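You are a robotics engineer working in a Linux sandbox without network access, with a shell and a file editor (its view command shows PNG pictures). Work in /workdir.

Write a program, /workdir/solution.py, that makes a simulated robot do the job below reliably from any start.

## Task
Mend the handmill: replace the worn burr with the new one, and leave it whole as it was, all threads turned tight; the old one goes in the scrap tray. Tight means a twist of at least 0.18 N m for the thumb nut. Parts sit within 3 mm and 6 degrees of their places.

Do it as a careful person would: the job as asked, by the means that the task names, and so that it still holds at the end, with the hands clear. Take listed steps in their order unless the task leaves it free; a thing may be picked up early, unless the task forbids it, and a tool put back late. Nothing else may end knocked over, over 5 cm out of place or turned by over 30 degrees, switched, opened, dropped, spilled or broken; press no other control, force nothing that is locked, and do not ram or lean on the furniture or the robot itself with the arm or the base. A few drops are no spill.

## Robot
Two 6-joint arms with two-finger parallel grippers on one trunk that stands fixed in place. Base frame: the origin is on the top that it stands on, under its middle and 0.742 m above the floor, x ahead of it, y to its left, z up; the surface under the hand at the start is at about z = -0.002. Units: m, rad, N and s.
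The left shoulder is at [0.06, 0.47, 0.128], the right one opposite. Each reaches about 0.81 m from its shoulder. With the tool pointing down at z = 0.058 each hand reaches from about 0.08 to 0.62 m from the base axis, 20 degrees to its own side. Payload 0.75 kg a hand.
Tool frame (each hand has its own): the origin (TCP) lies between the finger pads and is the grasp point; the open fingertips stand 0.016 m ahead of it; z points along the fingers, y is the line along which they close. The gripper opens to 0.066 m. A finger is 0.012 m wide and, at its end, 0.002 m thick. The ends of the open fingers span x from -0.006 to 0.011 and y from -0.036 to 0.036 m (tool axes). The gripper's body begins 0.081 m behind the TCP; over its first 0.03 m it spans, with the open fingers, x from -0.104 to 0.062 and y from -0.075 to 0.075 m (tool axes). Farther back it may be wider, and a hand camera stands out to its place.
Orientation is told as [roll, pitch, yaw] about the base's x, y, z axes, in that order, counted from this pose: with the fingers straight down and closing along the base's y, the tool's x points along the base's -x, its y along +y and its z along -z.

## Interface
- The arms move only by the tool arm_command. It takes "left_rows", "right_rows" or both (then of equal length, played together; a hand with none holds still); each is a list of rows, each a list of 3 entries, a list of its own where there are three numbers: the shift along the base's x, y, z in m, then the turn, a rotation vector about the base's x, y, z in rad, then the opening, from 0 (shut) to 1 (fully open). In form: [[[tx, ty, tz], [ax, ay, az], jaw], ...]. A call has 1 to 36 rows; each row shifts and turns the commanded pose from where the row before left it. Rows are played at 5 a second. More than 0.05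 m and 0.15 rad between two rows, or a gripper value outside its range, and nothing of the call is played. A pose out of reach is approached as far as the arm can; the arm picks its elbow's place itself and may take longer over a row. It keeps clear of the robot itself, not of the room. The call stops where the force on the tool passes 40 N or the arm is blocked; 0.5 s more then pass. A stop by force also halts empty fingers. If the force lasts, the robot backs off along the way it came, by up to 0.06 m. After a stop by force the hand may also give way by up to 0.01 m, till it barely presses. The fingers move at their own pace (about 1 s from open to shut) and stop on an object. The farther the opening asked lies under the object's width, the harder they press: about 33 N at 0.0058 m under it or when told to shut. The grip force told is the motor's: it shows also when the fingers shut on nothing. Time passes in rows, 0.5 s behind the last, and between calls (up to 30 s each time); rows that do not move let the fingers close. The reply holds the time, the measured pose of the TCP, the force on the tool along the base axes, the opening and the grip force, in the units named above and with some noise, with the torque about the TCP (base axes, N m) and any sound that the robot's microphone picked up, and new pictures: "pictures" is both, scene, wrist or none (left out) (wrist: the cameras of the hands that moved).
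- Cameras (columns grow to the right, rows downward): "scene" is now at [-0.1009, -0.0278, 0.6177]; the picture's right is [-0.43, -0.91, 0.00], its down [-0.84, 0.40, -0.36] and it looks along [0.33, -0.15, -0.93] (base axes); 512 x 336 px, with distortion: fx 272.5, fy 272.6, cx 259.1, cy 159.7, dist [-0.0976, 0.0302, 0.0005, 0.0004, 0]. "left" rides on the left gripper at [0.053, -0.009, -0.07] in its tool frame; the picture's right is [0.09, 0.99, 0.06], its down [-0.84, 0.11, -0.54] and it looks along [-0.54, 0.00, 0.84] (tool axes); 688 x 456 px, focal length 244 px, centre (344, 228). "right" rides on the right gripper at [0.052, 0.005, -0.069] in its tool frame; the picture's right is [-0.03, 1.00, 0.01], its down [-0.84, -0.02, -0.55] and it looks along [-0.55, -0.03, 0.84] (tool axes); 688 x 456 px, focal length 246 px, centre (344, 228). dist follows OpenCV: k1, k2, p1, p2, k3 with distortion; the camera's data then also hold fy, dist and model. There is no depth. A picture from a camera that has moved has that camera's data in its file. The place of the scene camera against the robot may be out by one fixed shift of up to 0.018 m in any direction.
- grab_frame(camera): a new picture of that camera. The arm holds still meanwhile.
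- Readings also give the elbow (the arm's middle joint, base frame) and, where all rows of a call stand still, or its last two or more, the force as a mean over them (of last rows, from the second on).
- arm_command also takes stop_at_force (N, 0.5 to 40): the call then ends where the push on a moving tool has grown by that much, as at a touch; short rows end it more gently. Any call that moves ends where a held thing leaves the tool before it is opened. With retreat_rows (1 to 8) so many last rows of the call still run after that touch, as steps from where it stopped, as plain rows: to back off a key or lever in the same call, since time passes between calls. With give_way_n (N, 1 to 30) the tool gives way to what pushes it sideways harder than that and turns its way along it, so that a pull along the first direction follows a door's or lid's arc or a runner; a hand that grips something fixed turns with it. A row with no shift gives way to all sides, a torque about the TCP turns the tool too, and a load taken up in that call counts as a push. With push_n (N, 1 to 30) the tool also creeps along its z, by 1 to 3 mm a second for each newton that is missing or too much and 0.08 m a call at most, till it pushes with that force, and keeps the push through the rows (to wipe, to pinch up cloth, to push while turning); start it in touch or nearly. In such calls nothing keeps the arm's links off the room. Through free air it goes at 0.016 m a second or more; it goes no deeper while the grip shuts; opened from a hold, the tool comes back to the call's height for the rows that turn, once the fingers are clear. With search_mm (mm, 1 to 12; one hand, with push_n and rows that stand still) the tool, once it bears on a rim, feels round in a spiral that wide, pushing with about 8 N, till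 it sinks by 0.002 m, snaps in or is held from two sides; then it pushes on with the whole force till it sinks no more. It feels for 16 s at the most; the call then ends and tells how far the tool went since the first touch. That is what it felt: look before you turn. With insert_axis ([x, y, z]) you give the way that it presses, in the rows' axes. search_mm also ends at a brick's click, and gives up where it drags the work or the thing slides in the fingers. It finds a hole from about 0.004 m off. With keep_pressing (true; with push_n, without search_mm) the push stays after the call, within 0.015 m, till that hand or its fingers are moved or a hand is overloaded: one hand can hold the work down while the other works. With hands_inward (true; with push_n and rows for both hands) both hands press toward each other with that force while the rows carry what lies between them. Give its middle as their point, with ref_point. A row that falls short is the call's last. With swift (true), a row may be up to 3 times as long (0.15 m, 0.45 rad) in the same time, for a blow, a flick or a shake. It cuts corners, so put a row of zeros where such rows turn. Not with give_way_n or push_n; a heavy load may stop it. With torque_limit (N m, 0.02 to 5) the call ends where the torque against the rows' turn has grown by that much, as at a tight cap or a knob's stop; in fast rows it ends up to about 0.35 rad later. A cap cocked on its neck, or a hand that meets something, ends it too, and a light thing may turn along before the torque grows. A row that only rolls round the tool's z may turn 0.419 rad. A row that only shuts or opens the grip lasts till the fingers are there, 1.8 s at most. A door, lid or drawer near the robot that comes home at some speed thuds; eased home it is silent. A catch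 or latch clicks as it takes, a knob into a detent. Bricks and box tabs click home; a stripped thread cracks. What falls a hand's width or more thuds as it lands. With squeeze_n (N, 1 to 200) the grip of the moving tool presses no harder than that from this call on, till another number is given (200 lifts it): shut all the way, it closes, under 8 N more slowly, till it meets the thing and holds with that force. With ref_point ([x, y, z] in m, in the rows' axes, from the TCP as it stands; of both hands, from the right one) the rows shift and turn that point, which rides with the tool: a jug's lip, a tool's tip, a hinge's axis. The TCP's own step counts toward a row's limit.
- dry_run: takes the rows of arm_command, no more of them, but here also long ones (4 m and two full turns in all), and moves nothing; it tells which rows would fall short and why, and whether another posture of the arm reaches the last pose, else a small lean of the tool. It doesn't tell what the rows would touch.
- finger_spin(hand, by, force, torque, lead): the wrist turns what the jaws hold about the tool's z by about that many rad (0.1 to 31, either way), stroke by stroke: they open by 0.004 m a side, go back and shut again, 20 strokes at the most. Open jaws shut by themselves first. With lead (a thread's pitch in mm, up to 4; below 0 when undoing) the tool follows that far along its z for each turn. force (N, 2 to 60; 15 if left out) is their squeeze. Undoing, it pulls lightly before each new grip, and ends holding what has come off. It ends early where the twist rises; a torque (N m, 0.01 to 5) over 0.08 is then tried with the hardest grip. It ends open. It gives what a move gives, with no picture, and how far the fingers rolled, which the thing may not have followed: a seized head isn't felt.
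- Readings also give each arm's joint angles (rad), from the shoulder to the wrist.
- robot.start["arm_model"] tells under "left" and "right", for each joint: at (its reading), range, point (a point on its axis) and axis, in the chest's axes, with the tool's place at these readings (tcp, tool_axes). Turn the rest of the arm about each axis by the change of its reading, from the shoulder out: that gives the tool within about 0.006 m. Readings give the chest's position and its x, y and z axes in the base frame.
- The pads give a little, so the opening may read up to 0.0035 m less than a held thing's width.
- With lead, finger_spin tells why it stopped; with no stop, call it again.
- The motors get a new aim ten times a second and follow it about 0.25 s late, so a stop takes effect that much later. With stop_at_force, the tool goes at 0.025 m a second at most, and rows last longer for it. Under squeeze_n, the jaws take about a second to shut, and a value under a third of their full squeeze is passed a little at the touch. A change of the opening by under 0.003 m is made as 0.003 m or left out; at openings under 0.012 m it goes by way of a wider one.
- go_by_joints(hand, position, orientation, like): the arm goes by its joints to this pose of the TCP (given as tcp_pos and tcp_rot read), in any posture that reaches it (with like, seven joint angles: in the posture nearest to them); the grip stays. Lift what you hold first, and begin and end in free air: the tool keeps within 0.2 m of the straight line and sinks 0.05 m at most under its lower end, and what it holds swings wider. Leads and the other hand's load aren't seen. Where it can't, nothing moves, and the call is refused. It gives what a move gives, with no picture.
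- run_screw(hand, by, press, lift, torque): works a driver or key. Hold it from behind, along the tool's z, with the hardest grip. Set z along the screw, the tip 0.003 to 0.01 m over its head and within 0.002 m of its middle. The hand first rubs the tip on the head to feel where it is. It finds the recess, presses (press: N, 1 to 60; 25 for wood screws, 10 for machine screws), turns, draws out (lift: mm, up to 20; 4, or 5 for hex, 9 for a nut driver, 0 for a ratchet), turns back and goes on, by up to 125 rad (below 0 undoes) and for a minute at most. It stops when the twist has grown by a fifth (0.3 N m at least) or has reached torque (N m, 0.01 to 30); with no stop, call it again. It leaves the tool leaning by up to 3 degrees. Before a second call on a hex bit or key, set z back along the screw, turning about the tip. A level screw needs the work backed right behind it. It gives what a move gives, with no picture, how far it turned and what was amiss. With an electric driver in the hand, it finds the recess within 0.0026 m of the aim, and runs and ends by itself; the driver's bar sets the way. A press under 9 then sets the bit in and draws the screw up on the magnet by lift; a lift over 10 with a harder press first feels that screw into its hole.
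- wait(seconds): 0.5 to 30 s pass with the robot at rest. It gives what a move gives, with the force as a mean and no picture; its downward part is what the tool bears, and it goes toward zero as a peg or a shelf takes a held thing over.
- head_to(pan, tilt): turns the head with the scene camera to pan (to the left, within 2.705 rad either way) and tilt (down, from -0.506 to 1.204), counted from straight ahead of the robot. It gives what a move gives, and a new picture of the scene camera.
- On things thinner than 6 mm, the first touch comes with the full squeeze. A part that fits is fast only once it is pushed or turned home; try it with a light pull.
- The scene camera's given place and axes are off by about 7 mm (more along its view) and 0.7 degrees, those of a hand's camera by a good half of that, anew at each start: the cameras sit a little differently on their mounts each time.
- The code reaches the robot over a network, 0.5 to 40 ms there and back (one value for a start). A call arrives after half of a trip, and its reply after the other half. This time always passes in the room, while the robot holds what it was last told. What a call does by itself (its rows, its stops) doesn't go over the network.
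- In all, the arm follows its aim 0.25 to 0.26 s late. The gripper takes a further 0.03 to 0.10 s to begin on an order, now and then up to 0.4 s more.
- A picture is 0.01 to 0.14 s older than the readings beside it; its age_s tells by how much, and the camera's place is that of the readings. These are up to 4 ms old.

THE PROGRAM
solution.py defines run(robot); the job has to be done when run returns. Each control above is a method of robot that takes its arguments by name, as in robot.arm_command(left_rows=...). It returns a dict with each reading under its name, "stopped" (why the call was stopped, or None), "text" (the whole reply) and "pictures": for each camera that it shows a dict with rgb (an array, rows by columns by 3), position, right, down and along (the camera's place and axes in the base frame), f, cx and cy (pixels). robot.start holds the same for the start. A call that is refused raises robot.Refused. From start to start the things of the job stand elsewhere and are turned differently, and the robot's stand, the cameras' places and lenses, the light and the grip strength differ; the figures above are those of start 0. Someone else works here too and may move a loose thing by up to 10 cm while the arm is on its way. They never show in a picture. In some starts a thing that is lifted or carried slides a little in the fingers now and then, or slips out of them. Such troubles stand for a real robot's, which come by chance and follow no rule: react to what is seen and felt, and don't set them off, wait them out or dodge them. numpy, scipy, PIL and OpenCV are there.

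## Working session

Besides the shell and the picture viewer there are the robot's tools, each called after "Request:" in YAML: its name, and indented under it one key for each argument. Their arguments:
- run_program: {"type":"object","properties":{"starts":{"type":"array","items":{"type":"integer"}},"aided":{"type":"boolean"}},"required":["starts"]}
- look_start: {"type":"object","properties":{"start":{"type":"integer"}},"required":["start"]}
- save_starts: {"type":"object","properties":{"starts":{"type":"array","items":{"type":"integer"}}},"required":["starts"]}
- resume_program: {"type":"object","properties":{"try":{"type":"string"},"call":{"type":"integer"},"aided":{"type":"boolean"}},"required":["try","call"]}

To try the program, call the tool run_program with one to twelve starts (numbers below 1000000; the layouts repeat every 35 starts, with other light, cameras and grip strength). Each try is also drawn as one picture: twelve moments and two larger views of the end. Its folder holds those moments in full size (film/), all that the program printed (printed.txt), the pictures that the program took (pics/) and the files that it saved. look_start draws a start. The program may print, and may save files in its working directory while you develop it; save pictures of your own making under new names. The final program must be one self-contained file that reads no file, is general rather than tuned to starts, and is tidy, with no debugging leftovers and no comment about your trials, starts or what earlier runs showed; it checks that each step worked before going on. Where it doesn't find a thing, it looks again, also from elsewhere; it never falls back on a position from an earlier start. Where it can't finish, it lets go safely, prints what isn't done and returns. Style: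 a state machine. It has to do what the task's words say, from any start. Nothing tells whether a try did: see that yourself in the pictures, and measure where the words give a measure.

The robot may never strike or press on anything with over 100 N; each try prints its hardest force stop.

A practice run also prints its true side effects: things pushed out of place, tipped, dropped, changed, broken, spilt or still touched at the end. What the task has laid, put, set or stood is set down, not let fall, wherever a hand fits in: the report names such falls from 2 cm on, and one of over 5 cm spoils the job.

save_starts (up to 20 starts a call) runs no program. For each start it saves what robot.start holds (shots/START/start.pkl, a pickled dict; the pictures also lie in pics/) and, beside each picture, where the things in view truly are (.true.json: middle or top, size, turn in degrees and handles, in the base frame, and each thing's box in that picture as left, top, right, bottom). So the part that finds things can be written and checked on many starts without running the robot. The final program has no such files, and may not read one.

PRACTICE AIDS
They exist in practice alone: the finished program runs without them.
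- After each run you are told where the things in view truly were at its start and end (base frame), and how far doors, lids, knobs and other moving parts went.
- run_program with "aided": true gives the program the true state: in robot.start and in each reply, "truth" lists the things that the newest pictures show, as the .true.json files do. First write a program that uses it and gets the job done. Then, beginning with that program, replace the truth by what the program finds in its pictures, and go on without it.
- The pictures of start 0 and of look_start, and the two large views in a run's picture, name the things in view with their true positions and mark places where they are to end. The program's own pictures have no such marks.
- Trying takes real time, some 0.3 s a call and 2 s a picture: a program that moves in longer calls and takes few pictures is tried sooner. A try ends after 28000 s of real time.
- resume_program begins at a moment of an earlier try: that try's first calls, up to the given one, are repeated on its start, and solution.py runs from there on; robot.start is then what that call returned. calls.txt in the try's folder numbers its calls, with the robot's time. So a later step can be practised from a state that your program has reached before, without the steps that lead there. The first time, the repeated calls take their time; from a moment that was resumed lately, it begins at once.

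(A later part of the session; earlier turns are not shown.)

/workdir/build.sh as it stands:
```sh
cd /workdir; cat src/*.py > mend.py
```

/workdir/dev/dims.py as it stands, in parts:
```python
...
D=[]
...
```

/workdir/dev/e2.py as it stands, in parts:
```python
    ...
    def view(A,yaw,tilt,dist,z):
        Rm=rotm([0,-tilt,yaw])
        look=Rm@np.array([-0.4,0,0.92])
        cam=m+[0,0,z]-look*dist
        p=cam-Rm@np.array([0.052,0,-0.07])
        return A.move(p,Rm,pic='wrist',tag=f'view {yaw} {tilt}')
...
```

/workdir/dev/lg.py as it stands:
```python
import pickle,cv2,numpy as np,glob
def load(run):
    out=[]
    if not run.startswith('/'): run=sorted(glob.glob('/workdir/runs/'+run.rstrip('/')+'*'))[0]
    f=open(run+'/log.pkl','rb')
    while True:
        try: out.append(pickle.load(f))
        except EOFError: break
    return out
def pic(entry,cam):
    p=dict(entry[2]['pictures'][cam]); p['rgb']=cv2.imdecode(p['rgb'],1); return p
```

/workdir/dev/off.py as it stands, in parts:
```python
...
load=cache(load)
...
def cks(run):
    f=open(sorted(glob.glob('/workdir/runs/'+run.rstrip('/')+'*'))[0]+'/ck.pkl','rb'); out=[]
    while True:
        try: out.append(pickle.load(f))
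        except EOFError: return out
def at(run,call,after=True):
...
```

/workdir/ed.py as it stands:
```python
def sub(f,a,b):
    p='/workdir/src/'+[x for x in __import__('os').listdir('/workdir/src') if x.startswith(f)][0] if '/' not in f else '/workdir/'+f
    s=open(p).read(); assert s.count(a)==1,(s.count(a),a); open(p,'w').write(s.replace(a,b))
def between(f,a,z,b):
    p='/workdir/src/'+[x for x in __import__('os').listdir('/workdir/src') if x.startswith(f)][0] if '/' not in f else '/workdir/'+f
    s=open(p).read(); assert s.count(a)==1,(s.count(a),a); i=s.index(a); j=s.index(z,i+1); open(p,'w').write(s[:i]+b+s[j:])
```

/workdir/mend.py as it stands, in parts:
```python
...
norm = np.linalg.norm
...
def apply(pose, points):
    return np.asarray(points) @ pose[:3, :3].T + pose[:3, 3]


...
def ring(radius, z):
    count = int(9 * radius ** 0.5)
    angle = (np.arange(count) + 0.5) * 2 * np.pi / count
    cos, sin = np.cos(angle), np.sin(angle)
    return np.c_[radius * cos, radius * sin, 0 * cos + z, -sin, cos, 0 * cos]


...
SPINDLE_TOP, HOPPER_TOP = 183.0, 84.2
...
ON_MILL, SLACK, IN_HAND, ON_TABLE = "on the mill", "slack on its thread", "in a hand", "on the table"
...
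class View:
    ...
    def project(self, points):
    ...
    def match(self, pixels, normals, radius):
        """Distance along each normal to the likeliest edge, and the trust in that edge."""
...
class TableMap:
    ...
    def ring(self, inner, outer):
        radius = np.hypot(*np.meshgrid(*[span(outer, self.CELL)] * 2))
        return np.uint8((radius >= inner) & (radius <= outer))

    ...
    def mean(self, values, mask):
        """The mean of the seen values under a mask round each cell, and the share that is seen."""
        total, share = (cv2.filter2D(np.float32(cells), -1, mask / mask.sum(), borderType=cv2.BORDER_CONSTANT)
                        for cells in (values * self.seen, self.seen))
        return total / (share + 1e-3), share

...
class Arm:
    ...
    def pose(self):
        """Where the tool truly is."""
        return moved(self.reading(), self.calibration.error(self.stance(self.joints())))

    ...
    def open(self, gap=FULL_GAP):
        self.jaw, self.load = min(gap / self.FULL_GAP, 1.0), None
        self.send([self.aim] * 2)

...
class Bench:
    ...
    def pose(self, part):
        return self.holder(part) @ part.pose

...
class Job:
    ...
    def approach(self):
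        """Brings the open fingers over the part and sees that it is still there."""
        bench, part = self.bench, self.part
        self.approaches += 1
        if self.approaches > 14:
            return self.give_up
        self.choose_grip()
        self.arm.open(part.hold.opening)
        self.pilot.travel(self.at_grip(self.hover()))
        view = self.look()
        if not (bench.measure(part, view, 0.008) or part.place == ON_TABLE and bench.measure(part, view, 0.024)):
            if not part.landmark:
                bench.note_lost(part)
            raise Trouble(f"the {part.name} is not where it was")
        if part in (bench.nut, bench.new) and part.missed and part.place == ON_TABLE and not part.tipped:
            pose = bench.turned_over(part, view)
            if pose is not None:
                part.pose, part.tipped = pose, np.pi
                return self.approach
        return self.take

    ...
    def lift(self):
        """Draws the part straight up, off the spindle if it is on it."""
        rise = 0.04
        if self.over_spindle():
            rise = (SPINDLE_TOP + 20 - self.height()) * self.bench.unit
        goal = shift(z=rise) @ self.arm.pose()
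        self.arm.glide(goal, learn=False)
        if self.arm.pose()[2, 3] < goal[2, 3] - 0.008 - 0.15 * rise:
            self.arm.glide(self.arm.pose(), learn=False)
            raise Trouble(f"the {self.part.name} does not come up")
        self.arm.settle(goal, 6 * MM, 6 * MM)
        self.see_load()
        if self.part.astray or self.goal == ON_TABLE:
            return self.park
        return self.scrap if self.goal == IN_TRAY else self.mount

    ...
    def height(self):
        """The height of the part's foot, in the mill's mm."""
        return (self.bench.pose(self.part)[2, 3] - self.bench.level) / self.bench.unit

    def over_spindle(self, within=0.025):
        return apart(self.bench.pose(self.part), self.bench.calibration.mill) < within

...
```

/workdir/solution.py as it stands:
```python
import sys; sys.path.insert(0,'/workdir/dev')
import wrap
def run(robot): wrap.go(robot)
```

View /workdir/pics/a.png

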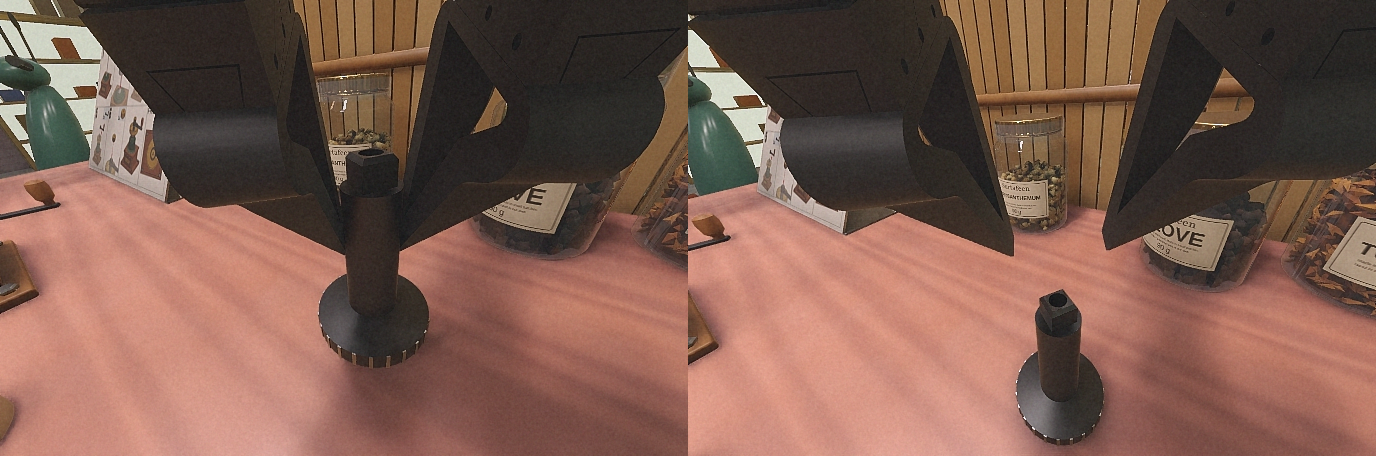

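```bash
cd /workdir; python3 - <<'E'
import sys; sys.path.insert(0,'/workdir')
from ed import *
sub('f','''        rise = 0.04
        if self.over_spindle():
            rise = (SPINDLE_TOP + 20 - self.height()) * self.bench.unit
''','''        rise, lag = 0.04, 0.03
        if self.over_spindle():
            rise = (SPINDLE_TOP + 20 - self.height()) * self.bench.unit
            lag = 0.008 + 0.15 * rise
''')
sub('f','goal[2, 3] - 0.008 - 0.15 * rise:','goal[2, 3] - lag:')
E
sh build.sh; cat > /tmp/k2.py <<'E'
import sys,re; sys.path.insert(0,'/workdir/dev')
from off import *
import off
from dims import D
print({s:D[s]['new burr'].get('tilt') for s in range(35)})
def score(self,view,pose):
    rows = np.vstack([ring(radius, 12.4) for radius in (16, 18, 20, 22)]) * self.unit
    pixels, ahead = (view.project(apply(pose, rows[:, :3] + step * rows[:, 3:])) for step in (0, 1))
    trust = view.match(pixels, (ahead - pixels) / norm(ahead - pixels, axis=1)[:, None], 3)[1]
    return np.mean(trust > 0.4)
for r in sorted(glob.glob('/workdir/runs/04[025]_*')):
    R=r.split('/')[-1]; ns=[int(l.split()[0]) for l in open(r+'/trace.txt') if 'new burr on the table q' in l]; o=[]
    for n in ns[:3]:
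        job,b,v=at(R,n)
        if b.new.place==ON_TABLE: o.append(round(score(b,v,b.pose(b.new)),2))
    print(R,*o); off.load.cache_clear(); off.cks.cache_clear()
E
OMP_NUM_THREADS=1 python3 /tmp/k2.py
```

```text
{0: 0, 1: 0, 2: 0, 3: 0, 4: 0, 5: 0, 6: 0, 7: 0, 8: 0, 9: 0, 10: 0, 11: 0, 12: 0, 13: 0, 14: 0, 15: 0, 16: 0, 17: 0, 18: 0, 19: 0, 20: 0, 21: 0, 22: 0, 23: 0, 24: 0, 25: 0, 26: 0, 27: 0, 28: 0, 29: 0, 30: 0, 31: 0, 32: 0, 33: 0, 34: 0}
040_start101 0.78
040_start104 0.6
040_start107 0.64
040_start110 0.65
042_start114 0.72
042_start115 0.67
042_start116 0.47
042_start117 0.72
042_start118 0.54
042_start119 0.6
042_start120 0.77
042_start121 0.75
042_start122 0.54
042_start123 0.67
042_start124 0.69
042_start125
045_start126 0.64
045_start127 0.62
045_start128 0.62
045_start129 0.69
045_start130 0.71
045_start131 0.65
045_start132 0.68
045_start133 0.62
045_start134 0.63
045_start135 0.7
045_start137 0.6
045_start138 0.67
```

```bash
cd /workdir; python3 - <<'E'
import sys; sys.path.insert(0,'/workdir')
from ed import *
sub('f','if part in (bench.nut, bench.new) and part.missed and part.place','if (part is bench.new or part is bench.nut and part.missed) and part.place')
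E
sh build.sh; awk 'length>120' mend.py; python3 -m pyflakes mend.py 2>&1 | head; cat src/a_geom.py; sed -n 280,318p src/e_bench.py
```

```text
python3.13: No module named pyflakes
"""Mends the handmill: takes it apart, swaps the worn burr for the new one and rebuilds it.

Things are found by fitting their outlines to the pictures. The mill is screwed down, so it
also serves as the reference against which the arms' readings are corrected.
"""
from collections import namedtuple
from contextlib import suppress
from dataclasses import dataclass, field, replace
from functools import cached_property
from itertools import islice, product

import cv2
import numpy as np
from scipy.spatial.transform import Rotation

MM = 0.001
DOWN = np.diag([-1.0, 1.0, -1.0])
norm = np.linalg.norm


# ---------------------------------------------------------------------------- poses

def frame(axes=np.eye(3), origin=(0, 0, 0)):
    pose = np.eye(4)
    pose[:3, :3], pose[:3, 3] = axes, origin
    return pose


def shift(x=0.0, y=0.0, z=0.0):
    return frame(origin=(x, y, z))


def turn(x=0.0, y=0.0, z=0.0):
    return frame(cv2.Rodrigues(np.array([x, y, z], float))[0])


def inverse(pose):
    return frame(pose[:3, :3].T, -pose[:3, :3].T @ pose[:3, 3])


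def apply(pose, points):
    return np.asarray(points) @ pose[:3, :3].T + pose[:3, 3]


def squared_up(columns):
    u, _, v = np.linalg.svd(np.transpose(columns))
    return u @ v


def offset(pose, start):
    """Turn and shift, along the outer axes, that lead from start to pose."""
    spin = Rotation.from_matrix(pose[:3, :3] @ start[:3, :3].T).as_rotvec()
    return np.r_[spin, pose[:3, 3] - start[:3, 3]]


def moved(start, step):
    return frame(turn(*step[:3])[:3, :3] @ start[:3, :3], start[:3, 3] + step[3:])


def heading(pose):
    return np.arctan2(pose[1, 0], pose[0, 0])


def lean(pose):
    return np.arccos(np.clip(pose[2, 2], -1, 1))


def upright(pose):
    return shift(*pose[:3, 3]) @ turn(z=heading(pose))


def apart(a, b):
    """Level distance between two poses."""
    return norm(a[:2, 3] - b[:2, 3])


def wrap(angle, period=2 * np.pi):
    return (angle + period / 2) % period - period / 2


def span(half, step):
    count = int(half / step + 1e-6)
    return np.arange(-count, count + 1) * step


def circle(count):
    return tuple(turn(z=2 * np.pi * index / count) for index in range(count))


# ---------------------------------------------------------------------------- shapes
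# Each piece gives the edges that an eye would see on it, as rows of point and tangent, and
# tells which points it hides from that eye. Pieces are measured in mm.

def line(a, b, count=None):
    a, b = np.asarray(a, float), np.asarray(b, float)
    length = norm(b - a)
    count = count or int(length ** 0.7) + 1
    share = (np.arange(count)[:, None] + 0.8) / (count + 0.6)
    return np.hstack([a + share * (b - a), np.tile((b - a) / length, (count, 1))])


def ring(radius, z):
    count = int(9 * radius ** 0.5)
    angle = (np.arange(count) + 0.5) * 2 * np.pi / count
    cos, sin = np.cos(angle), np.sin(angle)
    return np.c_[radius * cos, radius * sin, 0 * cos + z, -sin, cos, 0 * cos]


class Turned:
    """A surface of revolution through (radius, z) corners; faint corners show no edge."""

    def __init__(self, *corners, faint=()):
        self.corners, self.faint = corners, faint

    def edges(self, eye):
        found = [ring(r, z) for i, (r, z) in enumerate(self.corners) if r and i not in self.faint]
        for (r0, z0), (r1, z1) in zip(self.corners, self.corners[1:]):
            if z1 - z0 < 3.5:
                continue
            cosine = (r0 + (r1 - r0) * (eye[2] - z0) / (z1 - z0)) / (norm(eye[:2]) + 1e-9)
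            for side in (1, -1) if abs(cosine) < 0.9 else ():
                angle = np.arctan2(eye[1], eye[0]) + side * np.arccos(cosine)
                out = np.array([np.cos(angle), np.sin(angle)])
                found.append(line([*r0 * out, z0], [*r1 * out, z1]))
        return found

    def hides(self, points, eye):
        reach = norm(eye - points, axis=1)
        (x, y, z), (dx, dy, dz) = points.T, (eye - points).T / reach
        hidden = np.zeros(len(points), bool)
        for (r0, z0), (r1, z1) in zip(self.corners, self.corners[1:]):
            if z0 == z1:
                t = (z0 - z) / dz
                r = np.hypot(x + t * dx, y + t * dy)
                hidden |= (t > 1.5) & (t < reach) & ((r - r0) * (r - r1) < 0)
                continue
            slope = (r1 - r0) / (z1 - z0)
            r = r0 + slope * (z - z0)
            a, b = dx * dx + dy * dy - (slope * dz) ** 2, x * dx + y * dy - r * slope * dz
            root = np.sqrt(b * b - a * (x * x + y * y - r * r))
            for t in ((root - b) / a, (-root - b) / a):
                hidden |= (t > 1.5) & (t < reach) & ((z + t * dz - z0) * (z + t * dz - z1) < 0)
        return hidden


class Block:
    """A solid between two rectangles, each given as (x from, x to, y from, y to, z)."""

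    SKIN = 0.2

    def __init__(self, low, high):
        self.low, self.high = np.array(low, float), np.array(high, float)

    def corners(self):
        return [[(level[i], level[j], level[4]) for i, j in ((0, 2), (1, 2), (1, 3), (0, 3))]
                for level in (self.low, self.high)]

    def edges(self, eye):
        low, high = self.corners()
        return [line(high[i], other) for i in range(4) for other in (high[i - 1], low[i])]

    def outside(self, points):
        x, y, z = np.atleast_2d(points).T
        share = (z[:, None] - self.low[4]) / (self.high[4] - self.low[4])
        x0, x1, y0, y1, _ = (self.low + share * (self.high - self.low)).T
        return np.c_[x0 - x, x - x1, y0 - y, y - y1, self.low[4] - z, z - self.high[4]] + self.SKIN

    def hides(self, points, eye):
        here, there = self.outside(points), self.outside(eye)
        crossing = here / (here - there)
        enters = np.where(there < here, crossing, 0).max(1)
        leaves = np.where(there < here, 1, crossing).min(1)
        return np.maximum(enters, 0) < np.minimum(leaves, 1)


class Board(Block):
    """A level board with rounded edges, of which only the outline shows."""

    SKIN = 0.8

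    def edges(self, eye, rounding=1.7):
        found = []
        for out, (up, z) in product(((1, 0, 0), (0, 1, 0), (-1, 0, 0), (0, -1, 0)),
                                    ((1, self.high[4]), (-1, self.low[4]))):
            out, half = np.array(out, float), np.array([self.high[1], self.high[3], 0])
            along = np.array([-out[1], out[0], 0])
            middle = out * (half - rounding) + [0, 0, z - up * rounding]
            sight = eye - middle
            if (sight @ out > 0) != (up * sight[2] > 0):
                normal = abs(sight[2]) * out + [0, 0, up * abs(sight @ out)]
                middle += rounding * normal / norm(normal)
                found.append(line(middle - along * half, middle + along * half))
        return found


class Hole(Block):
    """The mouth of a square hole."""

    def edges(self, eye):
        return super().edges(eye)[::2]

    def hides(self, points, eye):
        return np.zeros(len(points), bool)


def oblong(a, b, z):
    return -a, a, -b, b, z


def square(a, z):
    return oblong(a, a, z)


class Body:
    """Pieces, each at its own (x, y, z), that move together; unit turns their mm into m."""

    def __init__(self, pieces, unit=MM):
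        self.pieces, self.unit = pieces, unit

    def edges(self, eye):
        rows = np.vstack([edge + np.r_[at, 0, 0, 0] for piece, at in self.pieces
                          for edge in piece.edges(eye / self.unit - at)])
        return rows[:, :3] * self.unit, rows[:, 3:]

    def hides(self, points, eye):
        with np.errstate(all="ignore"):
            return np.any([piece.hides(points / self.unit - at, eye / self.unit - at)
                           for piece, at in self.pieces], axis=0)


def placed(*pieces, x=0.0, z=0.0):
    return [(piece, np.array([x, 0.0, z])) for piece in pieces]


def fingers(gap):
    """Both fingers in the tool frame, a little oversize, for what they hide."""
    pieces = []
    for side in (1, -1):
        def level(x0, x1, inner, outer, z):
            return (x0, x1, *sorted([side * (gap / MM / 2 + inner), side * (gap / MM / 2 + outer)]), z)
        tip, middle = level(-1.8, 9.7, -0.8, 3, 16.5), level(-17, 18, 3, 21, -25)
        pieces += [Block(middle, tip), Block(level(-32, 30, 7, 45, -66), middle)]
    return Body(placed(*pieces))


class FingerEdges:
    """The three sharp edges of each fingertip, which place a hand's camera on its tool."""

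    def __init__(self, gap):
        self.half = gap / MM / 2

    def edges(self, eye):
        found = []
        for side in (1, -1):
            def at(x, out, z):
                return x, side * (self.half + out), z
            found += [line(at(-1.4, 0.1, 14.4), at(-18.9, 4.92, -34.6), 30),
                      line(at(-0.3, 0, 15.4), at(8.0, 0, 15.3), 8),
                      line(at(8.9, 2.43, 14.3), at(16.9, 19.28, -24.7), 30)]
        return found

    def hides(self, points, eye):
        return np.zeros(len(points), bool)


    def measure(self, part, view, reach=0.005):
        """Brings a part's pose up to date. True if the view shows it within that reach."""
        view.blockers = self.solids(part)
        near, shifts = self.pose(part), span(reach, max(0.00125, reach / 12))
        tilts = span(min(30 * reach, 0.75), 0.03)
        if part.place == IN_HAND:
            tool = self.holder(part)
            pivot = tool @ shift(0.003, 0, 0.01) @ turn(y=np.arctan2(-tool[2, 0], -tool[2, 2]))
            spread = np.array([3, 12, 12, 0.6, 0.14, 0.6]) * reach
            poses = variations(near, pivot, span(0.12 * (reach > 0.005), 0.04), tilts, 0,
                               span(min(reach, 0.009), 0.00125), 0, np.arange(-0.005, reach, 0.00125))
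        elif part.tipped:
            pivot, spread = shift(*self.middle(part)), [0.05] * 3 + [0.005, 0.005, 0.003]
            poses = variations(near, pivot, 0, 0, span(0.04, 0.04), shifts, shifts, shifts)
        else:
            loose = part is self.crank and part.place == ON_MILL
            pivot = near = upright(near)
            aside = 0.001 if part is self.nut and part.place == ON_MILL else 0.005
            spread = [0.015, 0.1 if loose else 0.015, 0.1, aside, aside, 0.003]
            poses = variations(near, pivot, 0, tilts if loose else 0, span(0.04, 0.04), shifts, shifts, shifts)
        fit = view.fit(self.body(part), near, pivot, spread, poses)
        if fit.quality > 0.45:
            self.note(part, part.place, fit.pose)
        return fit.quality > 0.45


# ---------------------------------------------------------------------------- planning

FINGERTIPS = np.array([0.0035, 0, 0.0154])
Plan = namedtuple("Plan", "strain side hold grip")
Righting = namedtuple("Righting", "strain rest next_grips")


def hand_balls(gap=Arm.FULL_GAP):
    """The hand as balls: x, y, z in the tool's frame, and radius."""
    paired = np.array([[0.004, gap / 2, 0.008, 0.005], [0.002, gap / 2 + 0.011, -0.03, 0.014],
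                       [0, 0.055, -0.09, 0.025]])
    return np.vstack([paired, paired * [1, -1, 1, 1], [0.058, 0, -0.085, 0.028], [-0.078, 0, -0.118, 0.028],
                      [0, 0, -0.14, 0.045], [0, 0, -0.2, 0.045]])
```

```bash
cd /workdir; cat src/c_view.py
```

```text
# ---------------------------------------------------------------------------- seeing

Fit = namedtuple("Fit", "pose quality weight")
NO_FIT = Fit(None, 0.0, None)


def ranked(fits):
    return sorted(fits, key=lambda fit: -fit.quality)


def camera_pose(picture):
    axes = squared_up([picture["right"], picture["down"], picture["along"]])
    return frame(axes, picture["position"])


def variations(pose, pivot, *choices):
    """The pose moved by every combination of turns and shifts along the pivot's axes."""
    steps = np.array(list(product(*[np.atleast_1d(choice) for choice in choices])), float)
    moves = np.tile(np.eye(4), (len(steps), 1, 1))
    moves[:, :3, :3], moves[:, :3, 3] = Rotation.from_rotvec(steps[:, :3]).as_matrix(), steps[:, 3:]
    return pivot @ moves @ inverse(pivot) @ pose


class View:
    """A picture, the place of its camera, and the (body, pose) pairs that block its sight."""

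    DIRECTIONS = 16

    def __init__(self, picture, pose, blockers=()):
        self.picture, self.pose, self.blockers = picture, pose, list(blockers)
        self.rgb = np.asarray(picture["rgb"], np.float32)
        self.size = np.array(self.rgb.shape[1::-1])

    @cached_property
    def slopes(self):
        """Products of the colour gradients, in units of what stands out from the grain."""
        smooth = cv2.GaussianBlur(self.rgb, (0, 0), 0.9)
        gx, gy = cv2.Sobel(smooth, -1, 1, 0) / 8, cv2.Sobel(smooth, -1, 0, 1) / 8
        light = (cv2.GaussianBlur(smooth.mean(2), (0, 0), 4) + 30) / 130
        slopes = np.dstack([(gx * gx).sum(2), (gx * gy).sum(2), (gy * gy).sum(2)])
        slopes /= light[..., None] ** 2
        grain = np.percentile(slopes[..., 0] + slopes[..., 2], 35)
        return slopes / np.float32(1.5 + 3 * grain)

    @staticmethod
    def across(slopes, nx, ny):
        """How strong an edge is whose normal is (nx, ny)."""
        xx, xy, yy = np.moveaxis(slopes, -1, 0)
        return np.sqrt(np.maximum(5 * (xx * nx * nx + 2 * xy * nx * ny + yy * ny * ny) - 4 * (xx + yy), 0))

    @cached_property
    def edge_maps(self):
        maps = []
        for angle in np.arange(self.DIRECTIONS, dtype=np.float32) * np.pi / self.DIRECTIONS:
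            strength = self.across(self.slopes, -np.sin(angle), np.cos(angle)) ** 2
            maps.append(np.pad(cv2.GaussianBlur(strength / (strength + 3), (0, 0), 1.0), 1))
        return np.array(maps)

    def project(self, points):
        local = apply(inverse(self.pose), points)
        depth = np.maximum(local[..., 2], 1e-3)
        x, y = np.clip(local[..., 0] / depth, -9, 9), np.clip(local[..., 1] / depth, -9, 9)
        lens = self.picture
        if lens.get("dist") is not None:
            k1, k2, p1, p2, k3 = lens["dist"]
            rr = x * x + y * y
            gain = 1 + rr * (k1 + rr * (k2 + rr * k3))
            gain = np.where(rr < 3, gain, 1)
            x, y = (x * gain + 2 * p1 * x * y + p2 * (rr + 2 * x * x),
                    y * gain + 2 * p2 * x * y + p1 * (rr + 2 * y * y))
        return np.stack([x * lens["f"] + lens["cx"] - 0.5,
                         y * (lens.get("fy") or lens["f"]) + lens["cy"] - 0.5], -1)

    def shows(self, points):
        pixels = self.project(points)
        seen = np.all((pixels > 3) & (pixels < self.size - 4), axis=1)
        for body, pose in self.blockers:
            back = inverse(pose)
            seen &= ~body.hides(apply(back, points), apply(back, self.pose[:3, 3]))
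        return seen

    def colours(self, points):
        u, v = np.moveaxis(np.clip(np.rint(self.project(points)), 0, self.size - 1).astype(int), -1, 0)
        return self.rgb[v, u]

    def outline(self, body, pose):
        eye = apply(inverse(pose), self.pose[:3, 3])
        points, tangents = body.edges(eye)
        seen = np.flatnonzero(~body.hides(points, eye) & self.shows(apply(pose, points)))
        cells = self.project(apply(pose, points[seen])) // 2.5 @ [1, 1000]
        seen = seen[np.sort(np.unique(cells, return_index=True)[1])]
        return points[seen], tangents[seen]

    def scores(self, body, pose, poses, most=160):
        """How well the picture bears out the body at each of many poses near one pose."""
        points, tangents = self.outline(body, pose)
        if len(points) < 15:
            return np.zeros(len(poses))
        some = np.linspace(0, len(points) - 1, min(most, len(points))).astype(int)
        ends = np.array([points[some], points[some] + MM * tangents[some]])[:, None]
        scores = []
        for batch in np.array_split(poses, len(poses) // 1000 + 1):
            pixels, ahead = self.project(ends @ batch[:, :3, :3].transpose(0, 2, 1) + batch[:, None, :3, 3])
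            dx, dy = np.moveaxis(ahead - pixels, -1, 0)
            direction = np.rint(np.arctan2(dy, dx) * self.DIRECTIONS / np.pi).astype(int) % self.DIRECTIONS
            u, v = np.moveaxis(np.clip(pixels + 1.5, 0, self.size + 1).astype(int), -1, 0)
            scores.append(self.edge_maps[direction, v, u].sum(1) / (len(some) + 10))
        return np.concatenate(scores)

    def match(self, pixels, normals, radius):
        """Distance along each normal to the likeliest edge, and the trust in that edge."""
        steps = span(radius + 1, 0.5)
        places = (pixels[:, None] + steps[:, None] * normals[:, None]).astype(np.float32)
        strength = self.across(cv2.remap(self.slopes, places, None, cv2.INTER_CUBIC),
                               normals[:, :1], normals[:, 1:])
        before, at, after = strength[:, :-2], strength[:, 1:-1], strength[:, 2:]
        trust = ((at >= before) & (at > after) & (at > 1)) * at / (at + 3)
        best = np.arange(len(at)), np.argmax(trust * np.exp(-(steps[1:-1] / radius) ** 2), axis=1)
        bend = np.minimum(before[best] - 2 * at[best] + after[best], -1e-6)
        return steps[1:-1][best[1]] + np.clip((before[best] - after[best]) / bend, -1, 1) / 4, trust[best]

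    def refine(self, body, pose, expected, pivot, spread, radii=(5, 4, 3, 2, 2, 1.5)):
        """Pulls the body's outline onto the picture's edges. It is taken to lie near the expected
        pose: within spread, three turns and three shifts along the pivot's axes."""
        prior = 0.5 / np.square(spread)
        for radius in radii:
            points, tangents = self.outline(body, pose)
            if len(points) < 15:
                return NO_FIT
            places = apply(pose, points)
            pixels = self.project(places)
            normals = (self.project(apply(pose, points + 1e-5 * tangents)) - pixels) @ [[0, 1], [-1, 0]]
            normals /= norm(normals, axis=1, keepdims=True) + 1e-12
            distance, trust = self.match(pixels, normals, radius)
            motions = [np.cross(axis, places - pivot[:3, 3]) for axis in pivot[:3, :3].T] + list(pivot[:3, :3].T)
            slope = np.array([((self.project(places + 1e-5 * motion) - pixels) * normals).sum(1) / 1e-5
                              for motion in motions])
            astray = offset(inverse(pivot) @ pose @ inverse(expected) @ pivot, np.eye(4))
            left = distance
            for _ in range(5):
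                weighted = slope * trust / (1 + (left / (0.5 * radius)) ** 2) ** 2
                weight = weighted @ slope.T
                step = np.linalg.solve(weight + np.diag(prior), weighted @ distance - prior * astray)
                left = distance - step @ slope
            pose = pivot @ moved(np.eye(4), step) @ inverse(pivot) @ pose
        borne_out = np.minimum(2 * trust, 1) * (abs(left) < 1)
        return Fit(pose, borne_out.sum() / (len(points) + 10), weight)

    def fit(self, body, expected, pivot, spread, poses, tries=3):
        """Refines the expected pose and the likeliest of many others, and returns the best."""
        scores = self.scores(body, expected, poses)
        return ranked(self.refine(body, pose, expected, pivot, spread)
                      for pose in [expected, *poses[np.argsort(-scores)[:tries * tries:tries]]])[0]

    def best(self, body, pose, *choices, rest=np.eye(4)):
        poses = variations(pose @ rest, pose, *choices)
        scores = self.scores(body, pose @ rest, poses)
        return Fit(poses[scores.argmax()] @ inverse(rest), scores.max(), None)

    def search(self, body, middle, half, ways, rest=np.eye(4), cell=0.06):
        """Fits, best first, of a body that rests in a given way anywhere in a level field round a middle."""
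        if lean(rest):
            core, yaws, slack = body, np.arange(36) * np.pi / 18, 0.1
        else:
            round_pieces = [(piece, at) for piece, at in body.pieces if isinstance(piece, Turned) and not at[0]]
            core, yaws, slack = Body(round_pieces, body.unit), [0], 0.015
        step = max(1.2 * norm(middle - self.pose[:3, 3]) / self.picture["f"], (2 if lean(rest) else 1.3) * MM)
        around, near = span(cell / 2 + step, step), span(step, step)
        places = [self.best(core, shift(*middle + [x, y, 0]) @ turn(z=yaw), 0, 0, 0, around, around, 0, rest=rest)
                  for x, y, yaw in product(span(half[0], cell), span(half[1], cell), yaws)]
        fits = []
        for place in ranked(places)[:8]:
            pose = ranked(self.best(body, place.pose @ turn(z=yaw), 0, 0, span(0.4, 0.05), near, near, near, rest=rest)
                          for yaw in np.arange(0, 6.28 / ways / len(yaws), np.pi / 4))[0].pose
            fits.append(self.refine(body, pose @ rest, pose @ rest, pose, [slack, slack, 0.1, 0.01, 0.01, 3 * step]))
        return ranked(fits)


class TableMap:
    """The top of the table as a view shows it, cell by cell."""

    CELL = 0.004

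    def __init__(self, view, level):
        x, y = np.meshgrid(np.arange(-0.08, 0.56, self.CELL), span(0.52, self.CELL), indexing="ij")
        self.points = np.dstack([x, y, 0 * x + level])
        self.seen = view.shows(self.points.reshape(-1, 3)).reshape(x.shape)
        red, green, blue = np.moveaxis(np.log(cv2.medianBlur(view.colours(self.points), 3) + 8), -1, 0)
        self.redness = red - green
        self.tint = np.dstack([red - green, 0.5 * (blue - green), 0.15 * (red + green)])
        self.middle = self.seen & (abs(x - 0.17) < 0.17) & (abs(y) < 0.33)
        self.own_tint = np.median(self.tint[self.middle], axis=0)

    def ring(self, inner, outer):
        radius = np.hypot(*np.meshgrid(*[span(outer, self.CELL)] * 2))
        return np.uint8((radius >= inner) & (radius <= outer))

    def near(self, pose, radius):
        return norm(self.points[..., :2] - pose[:2, 3], axis=2) < radius

    def without_specks(self, cells, radius):
        return cv2.morphologyEx(np.uint8(cells), cv2.MORPH_OPEN, self.ring(0, radius)) > 0

    def depth(self, cells):
        """How far each of the cells lies from their border."""
        return self.CELL * cv2.distanceTransform(np.uint8(cells), cv2.DIST_L2, 5)

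    @cached_property
    def bare(self):
        """The cells of the large stretches that have the table's own, even colour."""
        alike = norm(self.tint - self.own_tint, axis=2) < 0.2
        even = norm(cv2.morphologyEx(self.tint, cv2.MORPH_GRADIENT, np.ones((3, 3))), axis=2) < 0.075
        plain = self.without_specks(self.seen & alike & even, 0.006)
        count, labels = cv2.connectedComponents(np.uint8(plain))
        sizes = np.bincount(labels[self.middle & plain], minlength=count)
        return sizes[labels] > 0.1 * sizes.max()

    def mean(self, values, mask):
        """The mean of the seen values under a mask round each cell, and the share that is seen."""
        total, share = (cv2.filter2D(np.float32(cells), -1, mask / mask.sum(), borderType=cv2.BORDER_CONSTANT)
                        for cells in (values * self.seen, self.seen))
        return total / (share + 1e-3), share

    def changes(self, before):
        """Middles of the patches that look other than in an earlier map, the plainest first."""
        was = (before.tint - before.own_tint) * (self.depth(before.seen) > 0.008)[..., None]
        now = self.tint - self.own_tint
        changed = (np.minimum(norm(now - was, axis=2), 2 * norm(now, axis=2)) > 0.12) & (self.depth(self.seen) > 0.008)
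        while True:
            share = np.multiply(*self.mean(changed, self.ring(0, 0.02)))
            if share.max() < 0.1:
                return
            patch = self.near(shift(*self.points.reshape(-1, 3)[share.argmax()]), 0.07)
            yield self.points[patch & changed].mean(0)[:2]
            changed &= ~patch

    def tray(self):
        """The pose of the tray, told by three sides of its red rim at least, or None."""
        x, y = np.meshgrid(*[span(0.1, self.CELL)] * 2, indexing="ij")
        fits = []
        for yaw in span(np.pi / 2, 0.08):
            u, v = x * np.cos(yaw) + y * np.sin(yaw), y * np.cos(yaw) - x * np.sin(yaw)
            beyond = np.array([u - 0.057, v - 0.048, -u - 0.057, -v - 0.048])
            contrasts = []
            for side in range(4):
                (rim, share), (around, _) = (
                    self.mean(self.redness, (beyond.argmax(0) == side) & (abs(beyond[side] - out) < 0.005))
                    for out in (-0.004, 0.011))
                contrasts.append((rim - np.maximum(around, self.own_tint[0])) * (share > 0.25))
            contrasts = np.sort(contrasts, axis=0)
            score = (contrasts[1] > 0.12) * contrasts.sum(0) * (self.points[..., 0] > -0.03)
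            fits.append(Fit(shift(*self.points.reshape(-1, 3)[score.argmax()]) @ turn(z=yaw), score.max(), None))
        best = ranked(fits)[0]
        return best.pose if best.quality > 0.6 else None
```

```bash
cd /workdir; cp mend.py solution.py; cp mend.py /tmp/mend_046.py; python3 -c "import solution"
```

```text
(no output)
```

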